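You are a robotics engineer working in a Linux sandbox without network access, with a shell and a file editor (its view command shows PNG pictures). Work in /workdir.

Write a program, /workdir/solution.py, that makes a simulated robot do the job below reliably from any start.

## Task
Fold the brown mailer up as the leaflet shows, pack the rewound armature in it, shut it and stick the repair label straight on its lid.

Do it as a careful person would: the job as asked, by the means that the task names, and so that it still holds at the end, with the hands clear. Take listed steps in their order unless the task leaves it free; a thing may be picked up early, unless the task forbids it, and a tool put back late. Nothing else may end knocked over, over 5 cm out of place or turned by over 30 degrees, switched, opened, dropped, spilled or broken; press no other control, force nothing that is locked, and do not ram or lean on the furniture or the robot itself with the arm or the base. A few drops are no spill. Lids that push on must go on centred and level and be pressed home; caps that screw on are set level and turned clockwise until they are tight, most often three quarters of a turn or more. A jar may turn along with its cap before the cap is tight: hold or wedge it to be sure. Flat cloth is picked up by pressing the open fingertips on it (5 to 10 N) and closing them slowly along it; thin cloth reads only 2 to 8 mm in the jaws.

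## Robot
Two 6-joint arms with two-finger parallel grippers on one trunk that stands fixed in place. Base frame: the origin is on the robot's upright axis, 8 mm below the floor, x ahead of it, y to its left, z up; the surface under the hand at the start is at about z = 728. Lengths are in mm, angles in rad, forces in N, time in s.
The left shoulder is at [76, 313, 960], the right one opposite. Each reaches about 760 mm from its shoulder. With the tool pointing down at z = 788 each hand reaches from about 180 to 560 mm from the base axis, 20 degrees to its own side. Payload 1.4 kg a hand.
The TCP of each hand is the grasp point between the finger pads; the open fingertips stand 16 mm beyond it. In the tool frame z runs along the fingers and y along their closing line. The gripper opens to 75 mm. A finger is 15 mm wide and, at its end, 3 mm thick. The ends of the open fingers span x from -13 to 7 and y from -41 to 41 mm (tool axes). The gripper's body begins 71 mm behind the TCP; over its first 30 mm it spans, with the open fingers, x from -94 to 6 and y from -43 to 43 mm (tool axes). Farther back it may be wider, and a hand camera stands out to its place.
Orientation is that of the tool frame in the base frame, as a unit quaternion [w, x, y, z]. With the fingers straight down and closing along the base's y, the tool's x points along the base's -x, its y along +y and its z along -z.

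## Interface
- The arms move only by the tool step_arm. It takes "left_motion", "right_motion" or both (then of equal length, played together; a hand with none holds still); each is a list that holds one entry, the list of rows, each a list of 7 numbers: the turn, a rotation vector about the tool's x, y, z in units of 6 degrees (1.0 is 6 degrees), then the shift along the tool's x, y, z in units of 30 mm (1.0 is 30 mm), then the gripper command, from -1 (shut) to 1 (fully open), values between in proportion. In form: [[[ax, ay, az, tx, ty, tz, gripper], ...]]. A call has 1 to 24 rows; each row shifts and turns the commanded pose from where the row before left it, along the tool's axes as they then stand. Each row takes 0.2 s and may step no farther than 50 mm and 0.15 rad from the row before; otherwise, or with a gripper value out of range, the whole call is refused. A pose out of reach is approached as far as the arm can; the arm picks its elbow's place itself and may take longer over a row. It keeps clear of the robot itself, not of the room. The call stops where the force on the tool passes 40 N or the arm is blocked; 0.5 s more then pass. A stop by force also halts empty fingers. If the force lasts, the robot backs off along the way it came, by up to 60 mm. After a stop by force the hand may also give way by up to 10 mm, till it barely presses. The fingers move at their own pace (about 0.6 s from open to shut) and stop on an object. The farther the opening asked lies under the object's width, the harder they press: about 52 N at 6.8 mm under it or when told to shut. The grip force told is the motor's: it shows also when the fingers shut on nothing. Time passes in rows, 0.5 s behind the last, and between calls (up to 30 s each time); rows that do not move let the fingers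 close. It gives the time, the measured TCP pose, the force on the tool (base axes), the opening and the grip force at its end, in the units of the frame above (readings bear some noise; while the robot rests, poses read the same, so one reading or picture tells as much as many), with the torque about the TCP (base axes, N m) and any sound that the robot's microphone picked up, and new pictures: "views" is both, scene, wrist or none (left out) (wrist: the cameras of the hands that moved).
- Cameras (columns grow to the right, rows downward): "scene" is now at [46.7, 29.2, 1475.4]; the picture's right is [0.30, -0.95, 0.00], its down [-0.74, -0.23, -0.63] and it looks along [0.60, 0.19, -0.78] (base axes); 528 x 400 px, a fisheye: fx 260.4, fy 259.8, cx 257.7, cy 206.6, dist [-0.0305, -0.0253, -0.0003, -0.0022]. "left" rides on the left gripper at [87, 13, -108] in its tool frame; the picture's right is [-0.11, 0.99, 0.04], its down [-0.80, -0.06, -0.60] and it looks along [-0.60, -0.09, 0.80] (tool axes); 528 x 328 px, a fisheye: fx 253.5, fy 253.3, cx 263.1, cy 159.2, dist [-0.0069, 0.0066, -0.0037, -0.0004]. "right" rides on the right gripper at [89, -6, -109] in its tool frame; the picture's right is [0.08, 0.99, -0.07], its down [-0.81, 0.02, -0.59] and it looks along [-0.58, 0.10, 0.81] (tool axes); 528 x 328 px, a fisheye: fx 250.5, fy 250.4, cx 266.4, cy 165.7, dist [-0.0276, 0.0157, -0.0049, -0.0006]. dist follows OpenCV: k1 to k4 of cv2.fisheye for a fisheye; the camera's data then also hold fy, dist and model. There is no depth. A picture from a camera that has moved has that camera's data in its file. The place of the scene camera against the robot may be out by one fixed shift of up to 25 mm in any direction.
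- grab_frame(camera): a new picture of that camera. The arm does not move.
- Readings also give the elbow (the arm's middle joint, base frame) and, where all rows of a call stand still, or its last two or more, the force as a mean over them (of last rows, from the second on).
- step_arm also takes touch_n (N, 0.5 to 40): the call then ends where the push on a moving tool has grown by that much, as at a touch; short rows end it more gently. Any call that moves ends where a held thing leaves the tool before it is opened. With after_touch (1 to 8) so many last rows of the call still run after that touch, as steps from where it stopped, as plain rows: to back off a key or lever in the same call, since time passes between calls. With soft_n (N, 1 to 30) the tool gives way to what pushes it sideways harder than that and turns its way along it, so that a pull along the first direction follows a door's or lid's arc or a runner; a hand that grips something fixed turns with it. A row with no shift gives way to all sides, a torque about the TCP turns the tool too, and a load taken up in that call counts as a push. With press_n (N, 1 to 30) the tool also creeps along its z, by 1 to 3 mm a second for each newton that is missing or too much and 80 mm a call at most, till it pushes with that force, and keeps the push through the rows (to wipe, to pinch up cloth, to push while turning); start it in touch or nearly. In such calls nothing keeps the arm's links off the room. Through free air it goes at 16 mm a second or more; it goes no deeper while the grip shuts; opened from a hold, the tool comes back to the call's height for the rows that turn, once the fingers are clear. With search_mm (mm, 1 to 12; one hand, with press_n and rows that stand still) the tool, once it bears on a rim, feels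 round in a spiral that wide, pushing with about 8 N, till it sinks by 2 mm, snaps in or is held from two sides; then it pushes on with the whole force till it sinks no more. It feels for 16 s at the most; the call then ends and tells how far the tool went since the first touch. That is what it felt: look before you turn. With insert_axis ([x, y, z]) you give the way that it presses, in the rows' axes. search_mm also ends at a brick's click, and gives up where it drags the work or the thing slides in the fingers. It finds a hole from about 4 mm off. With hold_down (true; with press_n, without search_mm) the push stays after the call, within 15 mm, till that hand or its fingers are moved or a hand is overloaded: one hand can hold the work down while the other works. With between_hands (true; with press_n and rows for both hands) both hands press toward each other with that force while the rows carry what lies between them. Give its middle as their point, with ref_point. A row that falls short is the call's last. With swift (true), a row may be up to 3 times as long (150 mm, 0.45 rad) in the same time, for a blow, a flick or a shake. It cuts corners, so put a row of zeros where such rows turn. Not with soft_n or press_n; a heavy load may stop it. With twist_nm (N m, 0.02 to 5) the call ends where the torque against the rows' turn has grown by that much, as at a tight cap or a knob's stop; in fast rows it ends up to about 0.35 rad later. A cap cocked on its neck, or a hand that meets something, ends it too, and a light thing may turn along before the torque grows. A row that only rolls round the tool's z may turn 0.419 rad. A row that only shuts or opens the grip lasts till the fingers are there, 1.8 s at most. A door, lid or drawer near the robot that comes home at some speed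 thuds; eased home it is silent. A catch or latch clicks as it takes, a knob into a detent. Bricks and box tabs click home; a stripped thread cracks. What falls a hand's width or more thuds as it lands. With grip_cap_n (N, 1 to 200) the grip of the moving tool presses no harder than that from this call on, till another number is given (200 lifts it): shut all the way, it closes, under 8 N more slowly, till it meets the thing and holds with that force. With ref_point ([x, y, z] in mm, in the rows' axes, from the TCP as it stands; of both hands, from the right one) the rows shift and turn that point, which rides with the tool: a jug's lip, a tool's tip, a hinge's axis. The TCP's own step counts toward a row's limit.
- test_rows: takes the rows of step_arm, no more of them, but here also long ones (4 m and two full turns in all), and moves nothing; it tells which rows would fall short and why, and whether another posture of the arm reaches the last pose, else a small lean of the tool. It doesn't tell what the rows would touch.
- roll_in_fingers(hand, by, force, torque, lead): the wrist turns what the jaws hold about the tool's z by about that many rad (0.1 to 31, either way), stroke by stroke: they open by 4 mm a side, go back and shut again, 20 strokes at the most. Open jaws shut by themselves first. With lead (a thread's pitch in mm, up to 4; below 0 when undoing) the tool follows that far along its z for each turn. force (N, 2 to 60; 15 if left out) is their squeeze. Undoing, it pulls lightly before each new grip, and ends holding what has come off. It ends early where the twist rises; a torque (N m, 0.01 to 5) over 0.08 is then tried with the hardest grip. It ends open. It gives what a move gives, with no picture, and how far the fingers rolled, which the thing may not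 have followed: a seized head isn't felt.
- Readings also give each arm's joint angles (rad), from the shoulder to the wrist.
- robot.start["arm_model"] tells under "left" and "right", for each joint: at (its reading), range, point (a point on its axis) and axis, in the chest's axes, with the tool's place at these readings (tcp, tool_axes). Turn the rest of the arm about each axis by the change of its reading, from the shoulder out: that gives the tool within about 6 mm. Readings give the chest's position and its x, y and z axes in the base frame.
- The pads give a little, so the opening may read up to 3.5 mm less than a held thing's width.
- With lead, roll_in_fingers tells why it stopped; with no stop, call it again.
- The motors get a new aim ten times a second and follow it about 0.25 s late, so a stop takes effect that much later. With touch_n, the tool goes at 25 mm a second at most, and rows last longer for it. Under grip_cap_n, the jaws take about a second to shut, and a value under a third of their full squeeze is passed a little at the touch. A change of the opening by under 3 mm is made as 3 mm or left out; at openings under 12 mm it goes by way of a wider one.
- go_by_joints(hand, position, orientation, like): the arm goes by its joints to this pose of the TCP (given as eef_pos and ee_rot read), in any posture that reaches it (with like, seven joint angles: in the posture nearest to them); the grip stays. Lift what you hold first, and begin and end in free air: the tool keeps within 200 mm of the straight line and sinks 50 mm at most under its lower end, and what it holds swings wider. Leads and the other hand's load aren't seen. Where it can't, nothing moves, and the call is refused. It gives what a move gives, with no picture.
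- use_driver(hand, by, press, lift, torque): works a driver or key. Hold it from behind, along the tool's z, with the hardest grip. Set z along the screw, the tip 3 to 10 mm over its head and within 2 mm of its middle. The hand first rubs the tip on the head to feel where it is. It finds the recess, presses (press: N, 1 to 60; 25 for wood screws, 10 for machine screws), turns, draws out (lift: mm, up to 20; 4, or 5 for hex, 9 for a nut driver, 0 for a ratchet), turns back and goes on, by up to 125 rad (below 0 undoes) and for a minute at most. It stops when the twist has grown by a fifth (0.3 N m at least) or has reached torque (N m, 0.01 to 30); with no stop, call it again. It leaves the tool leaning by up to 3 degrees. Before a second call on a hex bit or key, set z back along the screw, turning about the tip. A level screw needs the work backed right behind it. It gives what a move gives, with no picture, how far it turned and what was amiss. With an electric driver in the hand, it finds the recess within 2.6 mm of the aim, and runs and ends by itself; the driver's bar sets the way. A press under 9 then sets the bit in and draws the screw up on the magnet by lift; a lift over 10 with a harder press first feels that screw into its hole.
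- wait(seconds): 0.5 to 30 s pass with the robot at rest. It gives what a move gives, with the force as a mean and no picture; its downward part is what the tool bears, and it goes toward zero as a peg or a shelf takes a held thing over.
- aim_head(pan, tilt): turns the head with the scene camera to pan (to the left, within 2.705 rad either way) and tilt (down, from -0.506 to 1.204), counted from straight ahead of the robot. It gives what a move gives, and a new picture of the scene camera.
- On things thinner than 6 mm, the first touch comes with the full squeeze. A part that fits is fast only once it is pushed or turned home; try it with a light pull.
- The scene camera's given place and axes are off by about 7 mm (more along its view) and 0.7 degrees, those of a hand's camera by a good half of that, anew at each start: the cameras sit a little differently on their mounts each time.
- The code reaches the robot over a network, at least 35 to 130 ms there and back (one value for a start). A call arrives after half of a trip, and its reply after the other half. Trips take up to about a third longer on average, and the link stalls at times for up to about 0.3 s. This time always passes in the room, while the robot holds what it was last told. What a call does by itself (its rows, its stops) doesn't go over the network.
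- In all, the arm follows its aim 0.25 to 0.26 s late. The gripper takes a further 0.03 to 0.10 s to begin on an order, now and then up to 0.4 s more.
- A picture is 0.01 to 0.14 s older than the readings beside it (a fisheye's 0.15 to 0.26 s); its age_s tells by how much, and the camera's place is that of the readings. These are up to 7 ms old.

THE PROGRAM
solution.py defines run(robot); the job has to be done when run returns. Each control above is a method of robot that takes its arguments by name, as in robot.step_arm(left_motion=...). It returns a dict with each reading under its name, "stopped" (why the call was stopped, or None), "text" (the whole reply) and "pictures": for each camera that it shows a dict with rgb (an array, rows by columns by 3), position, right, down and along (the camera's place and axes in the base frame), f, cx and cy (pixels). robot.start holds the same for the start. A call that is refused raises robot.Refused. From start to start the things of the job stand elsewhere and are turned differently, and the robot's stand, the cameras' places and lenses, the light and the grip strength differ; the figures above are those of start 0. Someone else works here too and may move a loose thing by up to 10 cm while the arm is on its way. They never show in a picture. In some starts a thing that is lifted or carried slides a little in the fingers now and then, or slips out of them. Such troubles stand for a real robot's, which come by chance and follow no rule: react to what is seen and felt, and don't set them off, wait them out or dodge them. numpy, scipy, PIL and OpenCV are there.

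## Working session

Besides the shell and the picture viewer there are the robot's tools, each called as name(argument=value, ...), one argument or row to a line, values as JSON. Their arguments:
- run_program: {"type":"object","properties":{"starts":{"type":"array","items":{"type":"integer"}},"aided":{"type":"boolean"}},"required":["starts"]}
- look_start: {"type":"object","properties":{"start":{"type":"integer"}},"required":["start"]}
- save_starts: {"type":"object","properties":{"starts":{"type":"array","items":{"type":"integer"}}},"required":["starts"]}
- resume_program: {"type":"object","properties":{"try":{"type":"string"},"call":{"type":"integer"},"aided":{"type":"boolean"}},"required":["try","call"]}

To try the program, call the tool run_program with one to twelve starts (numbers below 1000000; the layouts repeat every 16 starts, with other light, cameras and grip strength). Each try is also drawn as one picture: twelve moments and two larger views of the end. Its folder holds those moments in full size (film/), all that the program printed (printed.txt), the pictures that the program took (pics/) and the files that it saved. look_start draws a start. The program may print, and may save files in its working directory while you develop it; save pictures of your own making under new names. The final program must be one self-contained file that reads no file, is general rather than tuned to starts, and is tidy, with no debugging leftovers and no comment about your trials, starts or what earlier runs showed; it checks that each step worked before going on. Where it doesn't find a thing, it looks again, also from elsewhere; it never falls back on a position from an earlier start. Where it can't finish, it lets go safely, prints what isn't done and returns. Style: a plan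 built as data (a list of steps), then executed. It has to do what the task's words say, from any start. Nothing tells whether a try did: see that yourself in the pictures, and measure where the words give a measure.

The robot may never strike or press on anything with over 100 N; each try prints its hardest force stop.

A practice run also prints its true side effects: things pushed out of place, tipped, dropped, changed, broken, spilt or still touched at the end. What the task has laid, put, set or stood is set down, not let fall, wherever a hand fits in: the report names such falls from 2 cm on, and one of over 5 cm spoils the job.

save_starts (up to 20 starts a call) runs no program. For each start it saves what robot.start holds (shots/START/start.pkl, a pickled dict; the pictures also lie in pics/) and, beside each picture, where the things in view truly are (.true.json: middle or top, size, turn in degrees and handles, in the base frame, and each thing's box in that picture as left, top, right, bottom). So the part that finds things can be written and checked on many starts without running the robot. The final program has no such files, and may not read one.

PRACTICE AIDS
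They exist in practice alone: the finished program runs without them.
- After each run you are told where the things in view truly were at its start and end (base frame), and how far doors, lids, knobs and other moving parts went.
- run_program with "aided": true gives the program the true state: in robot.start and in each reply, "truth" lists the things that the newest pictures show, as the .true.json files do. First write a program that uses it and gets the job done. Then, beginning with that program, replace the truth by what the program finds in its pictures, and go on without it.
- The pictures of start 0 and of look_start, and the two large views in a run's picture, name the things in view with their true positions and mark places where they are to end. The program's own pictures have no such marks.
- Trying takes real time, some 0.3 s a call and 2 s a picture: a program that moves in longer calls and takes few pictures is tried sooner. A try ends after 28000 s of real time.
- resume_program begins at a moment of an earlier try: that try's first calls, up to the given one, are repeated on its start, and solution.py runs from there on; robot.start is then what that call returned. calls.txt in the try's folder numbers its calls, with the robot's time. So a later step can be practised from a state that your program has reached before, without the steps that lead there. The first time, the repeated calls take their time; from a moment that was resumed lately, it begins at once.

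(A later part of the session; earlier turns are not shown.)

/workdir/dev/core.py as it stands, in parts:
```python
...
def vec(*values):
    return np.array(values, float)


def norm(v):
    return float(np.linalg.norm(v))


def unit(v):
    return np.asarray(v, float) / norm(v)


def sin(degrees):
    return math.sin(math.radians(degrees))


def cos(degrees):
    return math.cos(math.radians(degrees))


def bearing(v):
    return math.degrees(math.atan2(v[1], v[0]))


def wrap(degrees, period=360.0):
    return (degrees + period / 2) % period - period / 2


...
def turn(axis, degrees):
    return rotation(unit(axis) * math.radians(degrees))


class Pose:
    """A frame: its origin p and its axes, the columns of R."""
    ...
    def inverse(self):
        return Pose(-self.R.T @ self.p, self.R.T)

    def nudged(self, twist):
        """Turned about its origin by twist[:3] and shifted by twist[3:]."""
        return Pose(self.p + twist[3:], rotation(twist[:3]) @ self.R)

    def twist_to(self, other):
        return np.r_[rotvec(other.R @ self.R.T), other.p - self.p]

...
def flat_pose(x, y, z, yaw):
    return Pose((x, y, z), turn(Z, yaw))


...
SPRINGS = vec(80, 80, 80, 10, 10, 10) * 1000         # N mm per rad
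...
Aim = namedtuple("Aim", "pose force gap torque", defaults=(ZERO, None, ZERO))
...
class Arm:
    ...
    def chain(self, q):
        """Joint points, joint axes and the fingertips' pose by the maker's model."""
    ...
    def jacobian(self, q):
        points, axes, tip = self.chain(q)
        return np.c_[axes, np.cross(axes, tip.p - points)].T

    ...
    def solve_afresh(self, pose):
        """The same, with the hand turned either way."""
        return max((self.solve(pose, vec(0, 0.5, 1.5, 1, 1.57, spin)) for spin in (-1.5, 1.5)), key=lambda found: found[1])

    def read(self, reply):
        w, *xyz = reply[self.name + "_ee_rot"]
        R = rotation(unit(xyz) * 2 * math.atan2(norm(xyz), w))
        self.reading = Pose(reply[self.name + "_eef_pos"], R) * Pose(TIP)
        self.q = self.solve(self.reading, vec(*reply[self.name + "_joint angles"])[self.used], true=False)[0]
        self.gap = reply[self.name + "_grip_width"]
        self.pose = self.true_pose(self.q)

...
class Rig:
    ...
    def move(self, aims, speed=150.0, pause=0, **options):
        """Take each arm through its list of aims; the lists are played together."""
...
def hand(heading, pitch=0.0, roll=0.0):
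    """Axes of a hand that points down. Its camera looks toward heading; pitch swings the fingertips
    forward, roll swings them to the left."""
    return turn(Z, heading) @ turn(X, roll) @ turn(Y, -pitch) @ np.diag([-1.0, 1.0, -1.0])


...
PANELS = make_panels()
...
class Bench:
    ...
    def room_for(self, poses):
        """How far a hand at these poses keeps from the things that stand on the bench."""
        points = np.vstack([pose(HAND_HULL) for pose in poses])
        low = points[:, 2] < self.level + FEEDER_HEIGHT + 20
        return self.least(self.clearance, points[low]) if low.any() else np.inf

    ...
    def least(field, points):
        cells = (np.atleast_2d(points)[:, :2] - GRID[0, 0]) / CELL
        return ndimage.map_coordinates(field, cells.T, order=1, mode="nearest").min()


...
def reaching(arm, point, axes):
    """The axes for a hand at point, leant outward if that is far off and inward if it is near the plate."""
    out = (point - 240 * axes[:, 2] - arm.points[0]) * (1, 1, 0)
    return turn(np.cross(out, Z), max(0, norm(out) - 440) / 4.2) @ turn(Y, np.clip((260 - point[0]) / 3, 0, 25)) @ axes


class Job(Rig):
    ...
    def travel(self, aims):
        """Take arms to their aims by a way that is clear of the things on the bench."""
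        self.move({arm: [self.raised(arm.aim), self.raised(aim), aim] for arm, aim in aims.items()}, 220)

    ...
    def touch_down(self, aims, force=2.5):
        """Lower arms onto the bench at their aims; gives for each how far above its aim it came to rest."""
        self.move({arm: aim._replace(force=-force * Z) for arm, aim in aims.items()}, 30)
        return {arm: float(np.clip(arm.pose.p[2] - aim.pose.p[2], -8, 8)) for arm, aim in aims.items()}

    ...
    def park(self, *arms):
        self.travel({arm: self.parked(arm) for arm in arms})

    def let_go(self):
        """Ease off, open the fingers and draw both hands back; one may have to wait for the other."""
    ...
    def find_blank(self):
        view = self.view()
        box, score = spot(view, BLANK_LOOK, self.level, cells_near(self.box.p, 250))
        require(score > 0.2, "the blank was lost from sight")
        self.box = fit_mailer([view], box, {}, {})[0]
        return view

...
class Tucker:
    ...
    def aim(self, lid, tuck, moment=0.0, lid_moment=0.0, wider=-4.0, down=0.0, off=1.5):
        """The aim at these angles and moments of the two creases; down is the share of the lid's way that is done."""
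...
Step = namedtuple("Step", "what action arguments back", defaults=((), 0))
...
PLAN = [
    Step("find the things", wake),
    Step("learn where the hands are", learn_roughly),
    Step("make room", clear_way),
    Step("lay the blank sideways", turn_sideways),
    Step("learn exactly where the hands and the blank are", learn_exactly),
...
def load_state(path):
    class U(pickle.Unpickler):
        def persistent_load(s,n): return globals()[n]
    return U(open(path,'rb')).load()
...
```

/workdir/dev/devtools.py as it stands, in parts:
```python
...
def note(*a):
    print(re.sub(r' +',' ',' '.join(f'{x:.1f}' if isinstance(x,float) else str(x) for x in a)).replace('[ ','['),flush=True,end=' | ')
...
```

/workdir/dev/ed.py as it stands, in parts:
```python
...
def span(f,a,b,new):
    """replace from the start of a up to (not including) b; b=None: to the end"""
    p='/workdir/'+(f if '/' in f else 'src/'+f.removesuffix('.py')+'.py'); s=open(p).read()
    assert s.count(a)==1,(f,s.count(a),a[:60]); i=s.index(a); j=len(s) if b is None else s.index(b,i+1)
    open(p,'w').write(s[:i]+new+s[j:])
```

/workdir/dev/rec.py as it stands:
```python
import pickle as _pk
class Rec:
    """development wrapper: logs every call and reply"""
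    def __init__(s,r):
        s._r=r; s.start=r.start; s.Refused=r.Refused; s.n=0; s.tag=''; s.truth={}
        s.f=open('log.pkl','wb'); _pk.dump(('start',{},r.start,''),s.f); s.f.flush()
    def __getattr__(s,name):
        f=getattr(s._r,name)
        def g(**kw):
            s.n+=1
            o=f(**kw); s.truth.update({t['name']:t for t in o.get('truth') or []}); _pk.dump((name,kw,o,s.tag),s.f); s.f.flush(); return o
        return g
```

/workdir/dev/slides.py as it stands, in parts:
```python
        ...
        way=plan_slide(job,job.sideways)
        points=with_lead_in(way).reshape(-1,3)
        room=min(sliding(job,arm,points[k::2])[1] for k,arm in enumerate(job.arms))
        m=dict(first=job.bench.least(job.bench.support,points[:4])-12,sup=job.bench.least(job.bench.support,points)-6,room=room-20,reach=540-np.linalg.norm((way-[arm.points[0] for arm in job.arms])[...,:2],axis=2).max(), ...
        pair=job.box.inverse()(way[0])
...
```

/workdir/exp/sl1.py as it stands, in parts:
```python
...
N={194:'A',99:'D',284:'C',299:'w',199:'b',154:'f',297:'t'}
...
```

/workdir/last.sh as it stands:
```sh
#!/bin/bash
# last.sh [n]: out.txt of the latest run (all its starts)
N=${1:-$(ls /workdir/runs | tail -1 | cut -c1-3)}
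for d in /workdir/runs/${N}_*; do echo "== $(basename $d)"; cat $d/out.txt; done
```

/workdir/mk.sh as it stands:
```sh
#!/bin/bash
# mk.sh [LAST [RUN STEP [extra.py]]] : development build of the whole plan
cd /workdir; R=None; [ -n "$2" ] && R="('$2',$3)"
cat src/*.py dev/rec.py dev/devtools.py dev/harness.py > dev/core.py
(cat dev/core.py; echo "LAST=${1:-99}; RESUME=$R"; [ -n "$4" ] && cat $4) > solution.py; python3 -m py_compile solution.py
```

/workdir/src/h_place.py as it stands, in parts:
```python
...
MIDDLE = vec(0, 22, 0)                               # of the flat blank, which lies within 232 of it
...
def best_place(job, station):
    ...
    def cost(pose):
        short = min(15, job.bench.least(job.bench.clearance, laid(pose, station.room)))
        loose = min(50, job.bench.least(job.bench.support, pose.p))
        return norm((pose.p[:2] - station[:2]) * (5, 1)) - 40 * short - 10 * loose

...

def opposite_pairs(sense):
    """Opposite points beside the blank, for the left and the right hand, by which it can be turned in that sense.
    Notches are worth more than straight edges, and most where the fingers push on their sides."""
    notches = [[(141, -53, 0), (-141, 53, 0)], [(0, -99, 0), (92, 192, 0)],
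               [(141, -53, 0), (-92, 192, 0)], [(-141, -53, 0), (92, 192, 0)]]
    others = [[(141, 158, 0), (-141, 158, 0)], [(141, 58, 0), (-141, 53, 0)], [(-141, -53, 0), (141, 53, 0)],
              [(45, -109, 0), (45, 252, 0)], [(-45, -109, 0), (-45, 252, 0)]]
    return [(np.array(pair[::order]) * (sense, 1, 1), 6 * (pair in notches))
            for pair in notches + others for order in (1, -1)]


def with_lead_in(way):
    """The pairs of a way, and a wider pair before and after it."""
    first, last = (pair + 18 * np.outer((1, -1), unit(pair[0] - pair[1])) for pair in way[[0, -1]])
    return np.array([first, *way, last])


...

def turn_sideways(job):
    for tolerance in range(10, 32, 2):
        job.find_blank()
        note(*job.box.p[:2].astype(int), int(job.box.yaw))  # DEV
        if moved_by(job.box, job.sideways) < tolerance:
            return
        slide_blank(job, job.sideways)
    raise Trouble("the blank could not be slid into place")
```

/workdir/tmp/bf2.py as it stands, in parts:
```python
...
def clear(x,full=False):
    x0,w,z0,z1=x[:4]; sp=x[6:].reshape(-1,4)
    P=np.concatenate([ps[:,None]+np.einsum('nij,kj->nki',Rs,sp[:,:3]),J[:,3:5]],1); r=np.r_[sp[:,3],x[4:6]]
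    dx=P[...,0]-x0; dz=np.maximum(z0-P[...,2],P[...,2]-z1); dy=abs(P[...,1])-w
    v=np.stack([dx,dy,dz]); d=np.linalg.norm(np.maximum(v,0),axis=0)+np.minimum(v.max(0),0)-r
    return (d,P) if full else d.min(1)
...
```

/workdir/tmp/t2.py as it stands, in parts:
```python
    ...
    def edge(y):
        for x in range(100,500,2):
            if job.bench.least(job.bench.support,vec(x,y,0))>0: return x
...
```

```bash
cd /workdir && cat > tmp/e.py <<'EOF'
import sys; sys.path.insert(0,'dev'); from ed import *
span('h_place','def opposite_pairs','def turn_sideways','''# Notches in the blank's outline: a fingertip's place, the bearing of the way out, and by how much
# the finger's push may stray from the way in.
Notch = namedtuple("Notch", "point out play")
NOTCHES = [Notch(vec(side * x, y, 0) - MIDDLE, vec(side * cos(out), sin(out), 0), play)
           for x, y, out, play in ((143, -55, -45, 45), (143, 55, 45, 45), (91, 193, 36, 36), (0, -100, -90, 40))
           for side in ((1, -1) if x else (1,))]


def sliding(job, arm, points):
    """The poses of a hand on a way along the bench, turned so that it keeps clear, and by how much it does."""
    choices = []
    for heading in (15, -25, 55, 90):
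        axes = turn(X, -12 * arm.side) @ hand(-arm.side * heading)
        poses = [Pose(point + 3 * axes[:, 0], reaching(arm, point, axes)) for point in points]
        choices.append((poses, job.bench.room_for(poses)))
        if choices[-1][1] > 35:
            break
    return max(choices, key=lambda choice: choice[1])


def plan_slide(job, goal):
    """The ways of both hands' fingertips, as rows of pairs of points, that bring the blank nearest to goal.
    The first and the last pair are clear of the blank."""
    start = job.box * Pose(MIDDLE)
    twist = start.twist_to(goal * Pose(MIDDLE))
    if norm(twist[3:]) > 50:                                     # there is room to turn it only at the goal
        twist[:3] = 0

    def hold(notch, other):
        onward = start.inverse()(start.nudged(0.01 * twist)(notch.point)) - notch.point
        push = unit(unit(other.point - notch.point) + 0.47 * unit(onward))
        return notch.play - abs(wrap(bearing(-push) - bearing(notch.out)))

    def way_with(pair, share):
        poses = [start.nudged(part * twist) for part in (0, *np.linspace(0, share, 9), share)]
        return np.array([pose([notch.point + off * notch.out for notch in pair])
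                         for pose, off in zip(poses, (20, *[0] * 9, 12))])

    def merit(way, worth):
        room = min(sliding(job, arm, way[:, k])[1] for k, arm in enumerate(job.arms))
        # A finger may leave the bench, but not come onto it over its edge.
        first, later = (job.bench.least(job.bench.support, np.vstack(part)) for part in (way[:2], way))
        margins = (5 * (first - 10), 0.2 * later, 3 * (room - 20), way[1, :, 0].min() - 235, way[..., 0].min() - 208,
                   535 - np.linalg.norm((way[1:-1] - [arm.points[0] for arm in job.arms])[..., :2], axis=2).max(),
                   (way[:, 0, 1] - way[:, 1, 1]).min() - 215)
        return worth + np.minimum(margins, 0).sum() + 0.01 * min(margins)

    holds = [((a, b), min(hold(a, b), hold(b, a), 10)) for a in NOTCHES for b in NOTCHES if a is not b]
    choices = [(way_with(pair, share), 0.5 * held + 30 * share)
               for pair, held in holds if held > -28 for share in np.linspace(0.15, 1, 18)]
    return max(choices, key=lambda choice: merit(*choice))[0]


def slide_blank(job, goal):
    """Set the shut fingertips on the bench in two opposite notches of the blank, and carry it along between them."""
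    way = plan_slide(job, goal)
    ways = {arm: sliding(job, arm, way[:, k])[0] for k, arm in enumerate(job.arms)}

    def carrying(arm, k):
        before, pose, after = (ways[arm][n] for n in np.clip((k - 1, k, k + 1), 1, len(way) - 2))
        return Aim(pose, 3.2 * unit(after.p - before.p) + 2.5 * unit((way[k].mean(axis=0) - pose.p) * (1, 1, 0)) - 4 * Z)

    job.travel({arm: Aim(Pose(25 * Z) * ways[arm][0], gap=0) for arm in job.arms})
    for arm, rise in job.touch_down({arm: Aim(ways[arm][0]) for arm in job.arms}, 4).items():
        ways[arm] = [Pose(rise * Z) * pose for pose in ways[arm]]
    job.move({arm: [Aim(ways[arm][1], 4 * unit(ways[arm][1].p - ways[arm][0].p) - 4 * Z),
                    *(carrying(arm, k) for k in range(1, len(way) - 1))] for arm in job.arms}, 70)
    line = unit(way[-2, 0] - way[-2, 1])
    slid(job, way)  # DEV
    for _ in range(3):                                           # friction holds the soft wrists back
        lags = np.array([(arm.aim.pose.p - arm.pose.p) * (1, 1, 0) for arm in job.arms])
        lags -= np.outer((lags - lags.mean(axis=0)) @ line, line)
        if max(map(norm, lags)) < 6:
            break
        job.move({arm: arm.aim._replace(force=arm.aim.force + lag / max(10, norm(lag) / 1.8))
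                  for arm, lag in zip(job.arms, lags)})
    slid(job)  # DEV
    job.move({arm: [Aim(ways[arm][-1]), Aim(Pose(25 * Z) * ways[arm][-1])] for arm in job.arms}, 70)
    job.park(*job.arms)


''')
sub('h_place','loose = min(50, job.bench','loose = min(75, job.bench')
sub('h_place','        note(*job.box.p[:2].astype(int), int(job.box.yaw))  # DEV\n','        slid_report(job)  # DEV\n')
open('dev/devtools.py','a').write('''
_SL={}
def slid(job,way=None):
    if way is None: _SL['ends']=[arm.pose.p for arm in job.arms]; return
    w=way[1:-1]; ang=wrap(bearing(w[-1,0]-w[-1,1])-bearing(w[0,0]-w[0,1])); pair=job.box.inverse()(w[0]); R=turn(Z,ang)@job.box.R
    _SL.update(want=Pose(w[-1,0]-R@pair[0],R),ang=ang,pair=pair,lag=[(arm.aim.pose.p-arm.pose.p)@unit(w[-1,k]-w[-2,k]) for k,arm in enumerate(job.arms)])
def slid_report(job):
    if 'ends' not in _SL: return
    def inside(p):
        p=job.box.inverse()(p); return max(cv2.pointPolygonTest(np.float32(pn.outline),(float(p[0]),float(p[1])),False) for pn in PANELS.values())>0
    e=job.box(MIDDLE)-_SL['want'](MIDDLE); N={-55:'A',55:'B',193:'C',-100:'D'}
    note(''.join(N[round(p[1])] if p[0]>-1 else N[round(p[1])].lower() for p in _SL['pair'])+f"{_SL['ang']:.0f}:{e[0]:.0f},{e[1]:.0f},{wrap(job.box.yaw-_SL['want'].yaw):.0f}"+''.join(c*bool(inside(p)) for c,p in zip('LR',_SL['ends']))+'(%.0f,%.0f)'%tuple(_SL['lag'])); _SL.clear()
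''')
EOF
python3 tmp/e.py; cat > exp/sl2.py <<'EOF'
TRIES=1
def experiment(job):
    goals=[(360,0,-14),(360,0,40),(360,0,100),(360,0,170),(430,60,170),(360,0,170),(360,0,100),(360,0,30),(420,60,30),(360,0,30),(360,0,-14),(360,0,-14),(380,-20,-14),(350,0,-14),(360,0,-70),(360,0,-130),(360,0,-70)]
    for k in range(2):
        for x,y,a in goals:
            try: slide_blank(job,flat_pose(x,y,job.level,a))
            except Trouble as t: note('T',t); job.let_go()
            job.find_blank(); slid_report(job)
        print()
PLAN[3]=Step('x',experiment)
EOF
./mk.sh 4 114_start40 3 exp/sl2.py; python3 - <<'EOF'
import re
s=open('/workdir/dev/slides.py').read()
s=s.replace("points=with_lead_in(way).reshape(-1,3)","points=way.reshape(-1,3); way=way[1:-1]").replace("reach=540","reach=535").replace("near=way[...,0].min()-235","near=points[:,0].min()-208").replace("points[:4])-12","points[:4])-10").replace("points)-6","points)")
open('/workdir/dev/slides.py','w').write(s)
EOF
time python3 dev/slides.py | tr -d '\n' | sed 's/\([0-9]*: \)/\n\1/g; s/   */ | /g'
```

```text
0: 352,105 | 385,84,82 [143,55 -143,-55] | 369,90,24 [91,193 0,-100] 
1: 352,-5 | 430,74,-61 [-91,193 143,-55] | 338,6,-61 [-91,193 143,-55] 
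2: 362,75 | 405,103,-117 [-143,55 143,55] | 348,107,-117 [-143,55 143,55] | 350,82,-50 [-91,193 143,-55] 
3: 332,75 | 385,19,110 [143,-55 -143,55] | 358,104,110 [143,55 -143,-55] | 346,76,23 [91,193 0,-100] 
4: 352,75 | 443,12,-54 [-143,55 143,-55] | 339,84,-54 [-91,193 143,-55] 
5: 352,-45 | 302,-136,113 [143,-55 -143,55] | 377,-15,113 [143,55 -143,-55] | 366,-44,24 [91,193 0,-100] 
6: 362,5 | 476,90,26 [143,55 -143,-55] sup-35 | 377,7,26 [91,193 0,-100] 
7: 352,-15 | 343,10,-75 [-91,193 143,-55] 
8: 352,-5 | 328,-40,-95 [-143,-55 143,55] | 335,19,-95 [-143,55 143,-55] | 348,-3,-26 [91,193 0,-100] 
9: 352,-35 | 412,245,-143 [-143,-55 91,193] | 344,4,-143 [-143,-55 143,55] | 336,-20,-72 [-143,55 143,-55] | 348,-33,-25 [91,193 0,-100] 
10: 322,105 | 390,50,174 [-143,-55 91,193] | 330,148,174 [-143,-55 91,193] near-6 | 306,130,-99 [-143,55 143,-55] | 317,107,-26 [-91,193 143,-55] 
11: 362,25 | 414,206,-61 [-91,193 143,-55] | 348,36,-61 [-91,193 143,-55] 
12: 352,-25 | 445,79,132 [143,-55 -91,193] | 373,11,132 [143,-55 -143,55] | 378,-12,66 [91,193 -143,-55] | 358,-26,2 [-91,193 143,-55] 
13: 362,15 | 518,96,147 [0,-100 -91,193] | 379,55,147 [0,-100 -91,193] | 386,49,123 [143,-55 -143,55] sup-5 | 388,28,68 [143,55 -143,-55] sup-6 | 377,17,27 [91,193 0,-100] 
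14: 352,-45 | 466,-105,-113 [-143,-55 143,55] | 337,-15,-113 [-143,-55 91,193] sup-2 | 335,-24,-88 [-143,55 143,55] | 340,-37,-51 [-91,193 143,-55] 
15: 352,75 | 431,138,-77 [-91,193 143,-55] reach-6 | 336,92,-77 [-143,55 143,-55] | 349,76,-23 [91,193 0,-100] 
real	0m36.695s
user	0m36.777s
sys	0m0.048s
```

```bash
cd /workdir && ./mk.sh 4 114_start40 3 exp/sl2.py && tail -12 solution.py | head -5; ls runs | tail -2
```

```text
Arm.row_to=_watch
LAST=4; RESUME=('114_start40',3)
TRIES=1
def experiment(job):
    goals=[(360,0,-14),(360,0,40),(360,0,100),(360,0,170),(430,60,170),(360,0,170),(360,0,100),(360,0,30),(420,60,30),(360,0,30),(360,0,-14),(360,0,-14),(380,-20,-14),(350,0,-14),(360,0,-70),(360,0,-130),(360,0,-70)]
118_start40
119_start40
```

resume_program(
  try="114_start40",
  call=41,
  aided=true,
)

```text
start 40: the program ran to its end; ended at 634 s after 299 calls; force stops 2, the hardest at 40 N; side effects: none; picture: runs/120_start40/film.png
truly, at the start (base frame, mm): brown mailer middle [323.0, -43.0, 728.0], turned -96.0 degrees; rewound armature middle [318.0, 256.0, 745.0], turned -40.0 degrees; brown mailer inside top [327.0, -43.0, 730.0], turned -96.0 degrees; repair label middle [262.0, -366.0, 802.0], turned -106.0 degrees; brown mailer right inner wall middle [304.0, -235.0, 728.0], turned to -0.0 degrees (shut 90.0, open 0.0); label feeder middle [310.0, -379.0, 764.0], turned -106.0 degrees; brown mailer right wall top middle [307.0, -203.0, 728.0], turned to -0.0 degrees (shut 90.0, open 0.0); brown mailer right outer wall middle [310.0, -170.0, 728.0], turned to -0.0 degrees (shut 90.0, open 0.0); brown mailer right back ear middle [386.0, -165.0, 728.0], turned to 0.0 degrees (shut 90.0, open 0.0); brown mailer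 left front ear middle [260.0, 79.0, 728.0], turned to -0.0 degrees (shut 90.0, open 0.0); brown mailer left outer wall middle [336.0, 85.0, 728.0], turned to -0.0 degrees (shut 90.0, open 0.0); brown mailer front wall middle [248.0, -35.0, 728.0], turned to 0.0 degrees (shut 90.0, open 0.0); brown mailer right front ear middle [238.0, -150.0, 728.0], turned to -0.0 degrees (shut 90.0, open 0.0); brown mailer right lid wing middle [462.0, -165.0, 728.0], turned to 0.0 degrees (shut 90.0, open 0.0); brown mailer left wall top middle [339.0, 117.0, 728.0], turned to -0.0 degrees (shut 90.0, open 0.0); brown mailer left inner wall middle [342.0, 149.0, 728.0], turned to -0.0 degrees (shut 90.0, open 0.0)
truly, at the end (base frame, mm): brown mailer middle [358.0, -1.0, 729.0], turned -68.0 degrees; rewound armature middle [348.0, 377.0, 745.0], turned 1.0 degrees; brown mailer inside top [362.0, 0.0, 730.0], turned -68.0 degrees; repair label middle [262.0, -366.0, 802.0], turned -106.0 degrees; label feeder middle [310.0, -379.0, 764.0], turned -106.0 degrees; brown mailer left inner wall middle [285.0, 177.0, 729.0], turned to -0.0 degrees (shut 90.0, open 0.0); brown mailer left wall top middle [297.0, 147.0, 729.0], turned to 0.2 degrees (shut 90.0, open 0.0); brown mailer right inner wall middle [432.0, -180.0, 729.0], turned to -0.0 degrees (shut 90.0, open 0.0); brown mailer right front ear middle [333.0, -136.0, 729.0], turned to 0.0 degrees (shut 90.0, open 0.0); brown mailer left back ear middle [384.0, 133.0, 729.0], turned to 0.1 degrees (shut 90.0, open 0.0); brown mailer right wall top middle [420.0, -150.0, 729.0], turned to 0.3 degrees (shut 90.0, open 0.0); brown mailer left outer wall middle [310.0, 117.0, 729.0], turned to -0.0 degrees (shut 90.0, open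 0.0); brown mailer left lid wing middle [456.0, 156.0, 729.0], turned to 0.0 degrees (shut 90.0, open 0.0); brown mailer right outer wall middle [407.0, -120.0, 729.0], turned to -0.0 degrees (shut 90.0, open 0.0); brown mailer left front ear middle [246.0, 77.0, 729.0], turned to 0.6 degrees (shut 90.0, open 0.0); brown mailer right back ear middle [471.0, -79.0, 729.0], turned to 0.1 degrees (shut 90.0, open 0.0)
truly, parts that move: brown mailer right inner wall turns from 90 (shut) to 0 (open) degrees: -0 at the start, -0 to -0 on the way, -0 at the end; brown mailer right wall top turns from 90 (shut) to 0 (open) degrees: -0 at the start, -0 to 0.3 on the way, 0.3 at the end; brown mailer right outer wall turns from 90 (shut) to 0 (open) degrees: -0 at the start, -0.1 to 0.1 on the way, -0 at the end; brown mailer right back ear turns from 90 (shut) to 0 (open) degrees: 0 at the start, 0 to 1.1 on the way, 0.1 at the end; brown mailer left front ear turns from 90 (shut) to 0 (open) degrees: -0 at the start, -0.1 to 0.6 on the way, 0.6 at the end; brown mailer left outer wall turns from 90 (shut) to 0 (open) degrees: -0 at the start, -0 to 0.4 on the way, -0 at the end; brown mailer front wall turns from 90 (shut) to 0 (open) degrees: 0 at the start, -0.1 to 0.1 on the way, 0 at the end; brown mailer right front ear turns from 90 (shut) to 0 (open) degrees: -0 at the start, -0.1 to 1.2 on the way, 0 at the end
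```

```bash
cd /workdir && ./last.sh
```

```text
== 120_start40
aB0:-3,2,0(2,-4) | bA68:-3,14,-1LR(19,34) | CD90:1,-0,2(8,25) | Ab90:-2,-20,-7R(1,-8) | Ab0:-25,-45,-5R(1,-15) | Ac28:-6,5,-1L(-3,5) | STOPPED row 1 (right hand): the force on the tool passed its limit at 40 N (the re [(2346, 'experiment'), (1169, 'slide_blank')] | Dc-52:4,2,-3L(29,15) | Ba-84:15,-33,14R(14,-3) | Ba0:-49,-85,1R(19,-39) | Ba-15:-1,3,1(14,-5) | Ca-32:-2,-3,-1(16,-2) | cA-12:-0,-5,-3(-19,-7) | cA3:7,-12,-1R(-18,-10) | CD1:2,-1,-0(8,11) | cA-56:6,-3,-3L(30,-9) | aB-57:-1,-3,-4(17,7) | aB64:-11,-42,-17R(-3,-10) | 
bA0:2,-3,-1(4,-2) | cA89:8,-24,-12R(13,-15) | STOPPED row 1 (left hand): the force on the tool passed its limit at 40 N (the rea [(2346, 'experiment'), (1169, 'slide_blank')] | CD72:-0,-5,0(46,51) | Ab98:4,1,0L(-5,-13) | Ac0:-3,-17,-7R(-15,-16) | Dc0:-7,1,-1(5,14) | Ac-41:-1,-0,-1(16,13) | Ba-79:12,-33,15R(19,-2) | Ba0:-52,-83,1R(17,-39) | Ba-16:5,-21,4R(17,-7) | Ca-36:-1,-3,-2(11,-5) | cA-10:-3,-5,-1(-13,-8) | cA1:9,-12,-2R(-25,-8) | CD0:-9,2,0(-11,-1) | cA-55:4,5,-2L(41,6) | aB-58:4,-6,-7L(18,5) | aB67:3,2,3(-4,-16) | 
#340 3:experiment (358, -1, -68) | 
cpu 64.4 | 
```

```bash
cd /workdir && cat > tmp/t4.py <<'EOF'
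import sys; sys.path.insert(0,'/workdir/dev')
from core import *
np.set_printoptions(precision=2,suppress=True,linewidth=200)
job,n=load_state('/workdir/runs/114_start40/state3.pkl')
arm=job.right
for p in ((250,-100),(350,-150),(480,-80)):
  for name,R in (('now',turn(X,12)@hand(15)),('upright',hand(15)),('pitch-10',hand(15,-10)),('pitch-20',hand(15,-20)),('pitch10',hand(15,10)),('h-25',hand(-25)),('h45',hand(45)),('h90',hand(90))):
    P=vec(*p,job.level); q,ok=arm.solve_afresh(Pose(P,R))
    J=arm.jacobian(q)[3:]; C=J/SPRINGS@J.T
    k=C[2,:2]/C[2,2]; Ch=C[:2,:2]-np.outer(C[2,:2],C[2,:2])/C[2,2]
    print(p,name,ok,'lift/N',k,'Czz %.1f'%C[2,2],'Ch',Ch.ravel(),'J4',arm.chain(q)[0][3]-P)
EOF
python3 tmp/t4.py
```

```text
(250, -100) now True lift/N [0.06 0.92] Czz 1.2 Ch [8.   2.57 2.57 5.  ] J4 [ 46.44 -28.01 255.61]
(250, -100) upright True lift/N [-0.26  0.14] Czz 1.3 Ch [7.23 2.67 2.67 6.73] J4 [ 53.53  15.73 258.15]
(250, -100) pitch-10 True lift/N [-0.67 -0.18] Czz 1.8 Ch [6.03 1.94 1.94 6.12] J4 [ 92.33  30.92 246.3 ]
(250, -100) pitch-20 True lift/N [-0.71 -0.25] Czz 2.7 Ch [4.7  1.11 1.11 5.47] J4 [129.29  45.05 227.23]
(250, -100) pitch10 True lift/N [0.69 0.8 ] Czz 1.0 Ch [6.86 2.35 2.35 6.68] J4 [ 14.32  -0.18 262.6 ]
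(250, -100) h-25 True lift/N [-0.09  0.66] Czz 1.2 Ch [7.84 2.83 2.83 5.86] J4 [ 51.17 -14.36 257.87]
(250, -100) h45 True lift/N [-0.14 -0.14] Czz 1.3 Ch [6.94 2.55 2.55 7.03] J4 [ 41.93  35.59 258.48]
(250, -100) h90 True lift/N [ 0.33 -0.23] Czz 1.2 Ch [6.37 2.74 2.74 7.52] J4 [ 10.52  48.71 258.98]
(350, -150) now True lift/N [0.13 0.51] Czz 1.7 Ch [8.96 1.35 1.35 4.67] J4 [ 49.27 -25.72 254.4 ]
(350, -150) upright True lift/N [-0.04  0.07] Czz 1.7 Ch [8.5  1.79 1.79 5.65] J4 [ 54.08  14.58 256.57]
(350, -150) pitch-10 True lift/N [-0.47 -0.12] Czz 2.3 Ch [7.15 1.23 1.23 5.41] J4 [ 95.01  27.7  244.6 ]
(350, -150) pitch-20 True lift/N [-0.57 -0.17] Czz 3.2 Ch [5.47 0.54 0.54 5.11] J4 [133.36  39.87 225.27]
(350, -150) pitch10 True lift/N [0.8  0.42] Czz 1.4 Ch [8.03 1.62 1.62 5.61] J4 [ 11.9    0.82 260.79]
(350, -150) h-25 True lift/N [0.08 0.39] Czz 1.6 Ch [8.94 1.64 1.64 5.11] J4 [ 51.68 -15.59 256.28]
(350, -150) h45 True lift/N [ 0.08 -0.11] Czz 1.7 Ch [8.3  1.95 1.95 5.83] J4 [ 42.57  34.49 256.89]
(350, -150) h90 True lift/N [ 0.5  -0.16] Czz 1.6 Ch [7.74 2.45 2.45 6.13] J4 [ 11.39  47.69 257.34]
(480, -80) now True lift/N [0.23 0.34] Czz 3.3 Ch [8.1  0.44 0.44 5.88] J4 [ 47.09 -26.95 254.09]
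(480, -80) upright True lift/N [0.12 0.11] Czz 3.3 Ch [7.77 0.76 0.76 6.57] J4 [ 49.87  12.78 255.44]
(480, -80) pitch-10 False lift/N [0.06 0.11] Czz 3.3 Ch [7.72 0.7  0.7  6.47] J4 [ 55.42   8.68 253.65]
(480, -80) pitch-20 False lift/N [-0.08 -0.25] Czz 3.5 Ch [6.88 0.72 0.72 6.03] J4 [ 28.01  58.03 261.23]
(480, -80) pitch10 True lift/N [0.54 0.28] Czz 3.1 Ch [7.58 0.69 0.69 6.61] J4 [ 10.73  -0.17 260.42]
(480, -80) h-25 True lift/N [0.19 0.27] Czz 3.3 Ch [8.1  0.68 0.68 6.23] J4 [ 49.85 -16.51 256.  ]
(480, -80) h45 True lift/N [0.18 0.02] Czz 3.3 Ch [7.65 0.85 0.85 6.68] J4 [ 38.69  32.61 255.84]
(480, -80) h90 True lift/N [0.4 0. ] Czz 3.3 Ch [7.34 1.19 1.19 6.89] J4 [ 10.    46.38 257.04]
```

```bash
cd /workdir && cat > tmp/e.py <<'EOF'
import sys; sys.path.insert(0,'dev'); from ed import *
sub('h_place','axes = turn(X, -12 * arm.side) @ hand(-arm.side * heading)','axes = hand(-arm.side * heading)')
sub('h_place','(way[:, 0, 1] - way[:, 1, 1]).min() - 215','(way[:, 0, 1] - way[:, 1, 1]).min() - 220')
sub('h_place','Aim(ways[arm][1], 4 * unit','Aim(ways[arm][1], 3 * unit')
EOF
python3 tmp/e.py; ./mk.sh 4 114_start40 3 exp/sl2.py
```

```text
(no output)
```

resume_program(
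  try="114_start40",
  call=41,
  aided=true,
)

```text
start 40: the program ran to its end; ended at 612 s after 290 calls; force stops 0; side effects: none; picture: runs/121_start40/film.png
truly, at the start (base frame, mm): brown mailer middle [323.0, -43.0, 728.0], turned -96.0 degrees; rewound armature middle [318.0, 256.0, 745.0], turned -40.0 degrees; brown mailer inside top [327.0, -43.0, 730.0], turned -96.0 degrees; repair label middle [262.0, -366.0, 802.0], turned -106.0 degrees; brown mailer right inner wall middle [304.0, -235.0, 728.0], turned to -0.0 degrees (shut 90.0, open 0.0); label feeder middle [310.0, -379.0, 764.0], turned -106.0 degrees; brown mailer right wall top middle [307.0, -203.0, 728.0], turned to -0.0 degrees (shut 90.0, open 0.0); brown mailer right outer wall middle [310.0, -170.0, 728.0], turned to -0.0 degrees (shut 90.0, open 0.0); brown mailer right back ear middle [386.0, -165.0, 728.0], turned to 0.0 degrees (shut 90.0, open 0.0); brown mailer left front ear middle [260.0, 79.0, 728.0], turned to -0.0 degrees (shut 90.0, open 0.0); brown mailer left outer wall middle [336.0, 85.0, 728.0], turned to -0.0 degrees (shut 90.0, open 0.0); brown mailer front wall middle [248.0, -35.0, 728.0], turned to 0.0 degrees (shut 90.0, open 0.0); brown mailer right front ear middle [238.0, -150.0, 728.0], turned to -0.0 degrees (shut 90.0, open 0.0); brown mailer right lid wing middle [462.0, -165.0, 728.0], turned to 0.0 degrees (shut 90.0, open 0.0); brown mailer left wall top middle [339.0, 117.0, 728.0], turned to -0.0 degrees (shut 90.0, open 0.0); brown mailer left inner wall middle [342.0, 149.0, 728.0], turned to -0.0 degrees (shut 90.0, open 0.0)
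truly, at the end (base frame, mm): brown mailer middle [358.0, -3.0, 729.0], turned -68.0 degrees; rewound armature middle [348.0, 377.0, 745.0], turned 1.0 degrees; brown mailer inside top [362.0, -1.0, 730.0], turned -68.0 degrees; repair label middle [262.0, -366.0, 802.0], turned -106.0 degrees; label feeder middle [310.0, -379.0, 764.0], turned -106.0 degrees; brown mailer left inner wall middle [286.0, 176.0, 729.0], turned to 0.0 degrees (shut 90.0, open 0.0); brown mailer right inner wall middle [429.0, -182.0, 729.0], turned to -0.0 degrees (shut 90.0, open 0.0); brown mailer left wall top middle [298.0, 147.0, 729.0], turned to 0.1 degrees (shut 90.0, open 0.0); brown mailer right front ear middle [331.0, -137.0, 729.0], turned to 0.0 degrees (shut 90.0, open 0.0); brown mailer right wall top middle [417.0, -152.0, 729.0], turned to 0.1 degrees (shut 90.0, open 0.0); brown mailer left back ear middle [384.0, 132.0, 729.0], turned to 0.5 degrees (shut 90.0, open 0.0); brown mailer left outer wall middle [310.0, 116.0, 729.0], turned to 0.0 degrees (shut 90.0, open 0.0); brown mailer left lid wing middle [457.0, 154.0, 729.0], turned to 0.1 degrees (shut 90.0, open 0.0); brown mailer right outer wall middle [405.0, -122.0, 729.0], turned to -0.0 degrees (shut 90.0, open 0.0); brown mailer left front ear middle [246.0, 77.0, 729.0], turned to 0.3 degrees (shut 90.0, open 0.0); brown mailer right back ear middle [470.0, -82.0, 729.0], turned to -0.0 degrees (shut 90.0, open 0.0)
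truly, parts that move: brown mailer right inner wall turns from 90 (shut) to 0 (open) degrees: -0 at the start, -0 to -0 on the way, -0 at the end; brown mailer right wall top turns from 90 (shut) to 0 (open) degrees: -0 at the start, -0 to 0.2 on the way, 0.1 at the end; brown mailer right outer wall turns from 90 (shut) to 0 (open) degrees: -0 at the start, -0.1 to 0.9 on the way, -0 at the end; brown mailer right back ear turns from 90 (shut) to 0 (open) degrees: 0 at the start, 0 to 0.3 on the way, -0 at the end; brown mailer left front ear turns from 90 (shut) to 0 (open) degrees: -0 at the start, -0.1 to 0.4 on the way, 0.3 at the end; brown mailer left outer wall turns from 90 (shut) to 0 (open) degrees: -0 at the start, -0 to 0.3 on the way, 0 at the end; brown mailer front wall turns from 90 (shut) to 0 (open) degrees: 0 at the start, -0.1 to 0 on the way, 0 at the end; brown mailer right front ear turns from 90 (shut) to 0 (open) degrees: -0 at the start, -0.1 to 0.3 on the way, 0 at the end
```

```bash
cd /workdir && ./last.sh
```

```text
== 121_start40
aB0:5,1,0(7,-1) | bA68:1,1,-0L(-5,-2) | CD90:-1,-4,2(1,18) | Ab96:2,1,-0LR(-6,-20) | Ac0:3,1,-1(-7,-6) | Dc0:-2,-1,-2(4,4) | Ac-45:5,4,-0(-21,-5) | Ba-81:0,1,1R(9,-10) | Ba0:6,7,1(-19,-23) | CD0:-7,2,-0(-2,-14) | Ca-32:-3,-0,1(9,-3) | cA-15:4,-4,-4R(-20,-6) | cA4:3,-2,0(-5,-6) | CD-0:-4,3,1(-9,-6) | cA-57:6,-4,-4L(20,-1) | aB-56:-0,-4,0R(-1,-11) | aB60:5,-6,2R(-4,-19) | 
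cA54:-1,4,3R(10,13) | CD51:-2,-5,1(11,-1) | Ba59:-0,-4,1(14,-2) | Ab52:1,-8,-1R(-6,-16) | Ac0:5,1,-2(-9,-2) | Dc0:-9,0,1(7,2) | Ac-41:11,0,-1(-14,3) | Ba-79:-2,3,-1(16,-8) | Ba0:4,9,2(-16,-19) | CD0:-3,6,0(2,-9) | Ca-32:-4,-2,-0(17,-4) | cA-14:2,1,-4(-15,-4) | cA4:-5,4,-2(2,4) | CD2:-0,2,1(1,0) | cA-57:4,-3,-3(11,5) | aB-57:-2,-0,-0(-0,-9) | aB60:2,0,2(-1,-18) | 
#331 3:experiment (358, -3, -68) | 
cpu 58.6 | 
```

```bash
cd /workdir; cat src/m_label.py
```

```text
# ---------------------------------------------------------------- the label

LABEL_PLACE = flat_pose(20, 1.5, RIM + 0.5, 90)      # on the shut mailer
LIP = vec(-11, 0, 0)                                 # the label overhangs its feeder from here
OVERHANG = 22.0
LAYING = 35.0                                        # the hand's slope when it lays the label


def fit_label(views, guess, doubt):
    """The label's pose, within doubt of a guess, and the share of its outline that was found there."""
    points, normals = outline_marks(LABEL, 3)
    pose = guess
    for reach in (16, 9, 5, 3):
        steps, edges = np.arange(-reach - 1, reach + 1.01, 0.5), []
        for view in views:
            pixels, across = across_edges(view, pose.inverse() * view.pose, points, normals, np.cross(normals, Z))
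            blue = view.sample(pixels[:, None] + steps[None, :, None] * across[:, None])[..., 2]
            white = np.percentile(view.sample(view.project(pose([0.8 * points])))[..., 2], 85) + 1
            beyond = np.maximum.accumulate(blue[:, ::-1], axis=1)[:, ::-1]       # so that the print does not count
            beyond = np.minimum(beyond / white, 1.15)
            scores = beyond[:, :-4] - beyond[:, 4:]
            place, good = peak_of(scores)
            good &= (scores.max(axis=1) > 0.15) & (beyond[:, 0] > 0.6)
            edges.append((view, points[good], (pixels + (steps[2] + 0.5 * place)[:, None] * across)[good], across[good]))

        def misses(twist):
            moved = pose.nudged(twist)
            return np.concatenate([*(((view.project(moved(marks)) - seen) * across).sum(axis=1)
                                     for view, marks, seen, across in edges), guess.twist_to(moved) / doubt])

        fit = least_squares(misses, np.zeros(6), loss="soft_l1", f_scale=reach / 5, x_scale=(0.02, 0.02, 0.02, 1, 1, 1))
        pose = pose.nudged(fit.x)
    return pose, np.sum(abs(fit.fun[:-6]) < 1.5) / len(points) / len(views)


LYING = (0.002, 0.002, 0.1, 10, 10, 0.3)             # the doubt about a label that lies at a known height
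HANGING = (0.3, 0.3, 0.2, 10, 10, 10)


def pinching(corner, skew, spin):
    """The hand's pose in the frame of the flat label, which it holds by a corner of its foot."""
    axes = turn(Z, -skew) @ hand(-90, 0, 90) @ turn(Z, spin)
    return Pose(LIP + (-8 - abs(skew) / 8, 25 * corner, 0), axes) * Pose(3 * X)


def sloped(slope):
    return hinge(LIP, Y, slope)


def leeway(job, pose):
    """How far the right arm keeps from its limits and from the robot's own body, in mm or half degrees."""
    arm, margins = job.right, []
    for raised in (pose, Pose(70 * Z) * pose):
        q, reached = arm.solve_afresh(raised)
        corners = raised(HAND_CORNERS)
        x, _, z = np.vstack([corners, arm.chain(q)[0][3:]]).T
        off_plate = np.hypot(np.maximum(x - 160, 0), np.maximum(z - 893, 0))
        margins += [99 if reached else -99, *(off_plate[:-3] - 10), *(off_plate[-3:] - 45),
                    *(np.linalg.norm((corners - arm.points[0])[:, :2], axis=1) - 60),
                    *(2 * np.degrees(np.minimum(q - np.maximum(arm.low, ELBOW_BENT), arm.high - q)))]
    return min(margins)


def ease_of_laying(job, place, held):
    """With the mailer at that place, the left arm has to reach the lid past the right wrist."""
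    pose, shoulder = place * LABEL_PLACE * sloped(LAYING) * held, job.left.points[0]
    reach = (place.p - shoulder) * (1, 1, 0)
    aside = np.cross(unit(reach), Z) @ (pose(WRIST) - shoulder)
    return min(14, leeway(job, pose)) + min(0, aside - 140) / 3 + min(0, 420 - norm(reach)) / 8 \
        - moved_by(place, job.box) ** 0.4


def choose_pinch(job):
    """A way to hold the label, the slope at which to take it, and a pose of the mailer at which it can be laid."""
    places = [flat_pose(FACING.x, y, job.level, yaw) for y in (-10, 50, 110, 170) for yaw in (-84, -72, -60)]
    places = [job.box, *(place for place in places
                         if job.bench.least(job.bench.clearance, laid(place, dots(-185, 185, -55, 75))) > 15)]
    choices = []
    for spin in (0, 180):
        for skew in (-25, -12, 0, 12, 25):
            held = pinching(1 if skew > 0 else -1, skew, spin)
            taking, slope = max((min(20, leeway(job, job.label * sloped(slope) * held)) - abs(slope - 50) / 4, slope)
                                for slope in (40, 50, 60, 68))
            ease, k = max((ease_of_laying(job, place, held), k) for k, place in enumerate(places))
            choices.append((taking + ease - abs(skew) / 5, held, slope, places[k]))
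    note("pinch", [int(c[0]) for c in choices])  # DEV
    return max(choices, key=lambda choice: choice[0])[1:]


def carry_mailer(job, goal):
    """Slide the folded mailer to goal between the fingertips of both hands."""
    start, both, axes = job.box, ends(job, RIGHT), hand(90, 15, 25)

    def clamping(end, share, onward):
        first, last, now = (pose * start.inverse() * end.at((103, 0, 30), axes).pose
                            for pose in (start, goal, start.toward(goal, share)))
        inward = -end.side * start.toward(goal, share).R[:, 0]
        return Aim(now, 6 * inward + onward * (last.p - first.p) / (norm(last.p - first.p) + 3))

    job.move({end.arm: [end.at((x, 0, z), axes, gap=0) for x, z in ((150, 100), (120, 30))] for end in both})
    job.move({end.arm: [clamping(end, 0, 0), *(clamping(end, share, 1.3) for share in np.linspace(0, 1, 5))]
              for end in both}, 60)
    job.box = goal
    job.move({end.arm: [end.at((x, 0, z), axes) for x, z in ((105, 30), (120, 30), (150, 100))] for end in both}, 80)
    inspect(job, LID_AJAR)


def find_label(job):
    """Find the label on its feeder from close by."""
    arm, top = job.right, job.level + FEEDER_HEIGHT + 0.6
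    job.park(*job.arms)
    for _ in range(3):
        point = vec(*job.label.p[:2], top)
        job.travel({arm: Aim(Pose(point, reaching(arm, point, hand(bearing(point - arm.points[0]))))
                             * Pose((-15, 0, -85)), gap=75)})
        view = job.view(arm)
        pose, score = spot(view, LABEL_LOOK, job.level, cells_near(point, 140))
        pose, found = fit_label([view], flat_pose(*pose.p[:2], top, pose.yaw), LYING)
        note("label", pose.p, pose.yaw, f"{score:.2f} {found:.2f}"); label_report(job, pose)  # DEV
        if score > 0.45 and found > 0.6:
            job.label = pose
            return
        job.label = job.search(LABEL_LOOK)[1]
    raise Trouble("the label was not found")


def take_label(job):
    """Curl a corner of the label's overhang up between the jaws, and peel the label off its feeder from there."""
    if job.label_held or job.label_laid:
        return
    arm = job.right
    find_label(job)
    held, slope, place = choose_pinch(job)
    note(slope, place.p, place.yaw)  # DEV
    if place is not job.box:
        carry_mailer(job, place)
        find_label(job)

    def curling(share, gap, below=0.0, off=ZERO):
        edge = sloped(share * slope)(LIP - OVERHANG * X) - sloped(slope)(LIP - OVERHANG * X)
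        return Aim(job.label * Pose(edge + off) * sloped(slope) * Pose((gap / 2 - below) * Z) * held, gap=gap)

    def peeling(rise, twist, pull):
        twisted = hinge(held.p, X, math.copysign(twist, held.p[1]))
        return Aim(job.label * Pose((min(0.4 * rise, 25), 0, rise)) * sloped(slope) * twisted * held, pull * Z, 0)

    job.swing(arm, curling(0, 70, 5, vec(0, 0, 90)))
    for off, speed in ((vec(-12, 0, 35), 150), (vec(-12, 0, 0), 60), (ZERO, 40)):
        job.move({arm: curling(0, 70, 5, off)}, speed)
        job.settle(arm)
    job.move({arm: [curling(0, 65), curling(0.3, 48), curling(0.6, 30), curling(1, 0)]}, 40, pause=2, grip_cap_n=200)
    for twist in (8, 14, 20):
        job.move({arm: [peeling(0, 0, 5), peeling(3, twist, 5), peeling(30, twist, 1)]}, 30)
        note("peel", job.label.inverse()(arm.pose.p), arm.gap)  # DEV
        if arm.pose.p[2] > arm.aim.pose.p[2] - 6:
            break
    else:
        job.move({arm: peeling(0, 0, 0)}, 60)
        raise Trouble("the label did not come off")
    job.move({arm: [peeling(60, twist, 0), peeling(90, 0, 0)]}, 50)
    left_behind = spot(job.view(arm), LABEL_LOOK, job.level, cells_near(job.label.p, 12), [job.label.yaw])[1]
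    note("behind", float(left_behind)); feeder(job)  # DEV
    require(left_behind < 0.6, "the label was missed")
    job.label_held = sloped(15) * held


def over_label(job, x, y, z, force=0.0, gap=0.0):
    """The left hand's aim above the label's place."""
    return Aim(job.box * LABEL_PLACE * Pose((x, y, z), hand(-90, 18, -20)), -force * Z, gap)


def watch_lid(job):
    """Two views of the label's place by the left hand."""
    views = []
    for x, y, heading in ((70, 70, -65), (55, 40, -105)):
        job.move({job.left: Aim(job.box * LABEL_PLACE * Pose((x, y, 100), hand(heading, 5, -12)), gap=75)}, pause=1)
        views.append(job.view(job.left))
    return views


def laying(job, above=0.0, share=0.0, back=0.0, gap=0.0):
    """The right hand's aim with the label's head at a height above its place, and a share of the way down behind it."""
    slope = max(3.0, LAYING + math.degrees(math.asin(job.label_held.R[2, 2])))
    angle, reach = (1 - share) * slope, 33 - LIP[0]
    swing = Pose((reach * (1 - cos(angle)), 0, reach * sin(angle) + above))
    side = math.copysign(1, job.label_held.p[1])                 # as it bends, it swerves to the side that is held
    place = job.box * LABEL_PLACE * flat_pose(0, -2 * side, 0, -1.8 * side)
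    return Aim(place * swing * sloped(slope) * job.label_held * Pose(-back * Z), gap=gap)


def align_label(job):
    """See how the label sits in the jaws, where its corner is bent, and hold it just over its place."""
    right = job.right
    job.move({right: [laying(job, 85), laying(job, 55)]})
    for kinks in (range(-34, 58, 13), (0,), (0,), (0,)):
        job.settle(right)
        views, expected = watch_lid(job), right.pose * job.label_held.inverse()
        seen, found = max((fit_label(views, expected * sloped(-kink), HANGING) for kink in kinks), key=lambda fit: fit[1])
        off = expected.inverse() * seen; note("in hand", off.p, np.degrees(rotvec(off.R)), float(found)); label_report(job, seen)  # DEV
        if found < 0.2:
            job.label_held = None
        require(found > 0.35, "the label does not show in the hand")
        job.label_held = seen.inverse() * right.pose
        job.move({right: laying(job, 14)}, 60)
        if moved_by(seen, expected) < 3:
            break
    job.settle(right)


def lay_label(job):
    """Lay the label on the lid, and tack it down before letting go."""
    if job.label_laid:
        return
    left, right = job.arms
    job.move({right: Aim(Pose(np.minimum(right.aim.pose.p, (560, -280, np.inf)), right.aim.pose.R))})
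    job.travel({left: over_label(job, 50, 120, 110)})
    job.fit([job.view(), *watch_lid(job)], {})
    align_label(job)
    job.move({right: [laying(job, 1, share) for share in np.linspace(0, 1, 5)]}, 40)
    label_report(job)  # DEV
    job.move({left: [over_label(job, 20, 20, 70), over_label(job, 8, 0, 20)]})
    job.move({left: [over_label(job, 8, 0, 0), over_label(job, 8, 0, 0, 6)]}, 40, pause=2)
    label_report(job)  # DEV
    away, job.label_held = [laying(job, 1, 1, back, 12) for back in (0, 32)], None
    job.label_laid = True
    job.move({right: away}, 40)
    job.move({left: over_label(job, 8, 0, 15)})


def press_label(job):
    """Press the label on all over, and see that it sits straight."""
    job.park(job.left)
    job.swing(job.right, job.parked(job.right))
    job.travel({job.left: over_label(job, 0, 0, 12)})
    for x, y in ((0, 0), (0, -23), (-22, -23), (-22, 0), (-22, 23), (0, 23), (22, 23), (22, 0), (22, -23)):
        job.move({job.left: [over_label(job, x, y, z, force) for z, force in ((12, 0), (0, 0), *3 * [(0, 6)], (12, 0))]}, 70)
    seen, found = fit_label(watch_lid(job), job.box * LABEL_PLACE, HANGING)
    off = (job.box * LABEL_PLACE).inverse() * seen
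    note("stuck", off.p, off.yaw, float(found)); label_report(job)  # DEV
    job.park(job.left)
    require(found > 0.6 and abs(off.yaw) < 5 and norm(off.p) < 10, "the label is not straight in its place")
```

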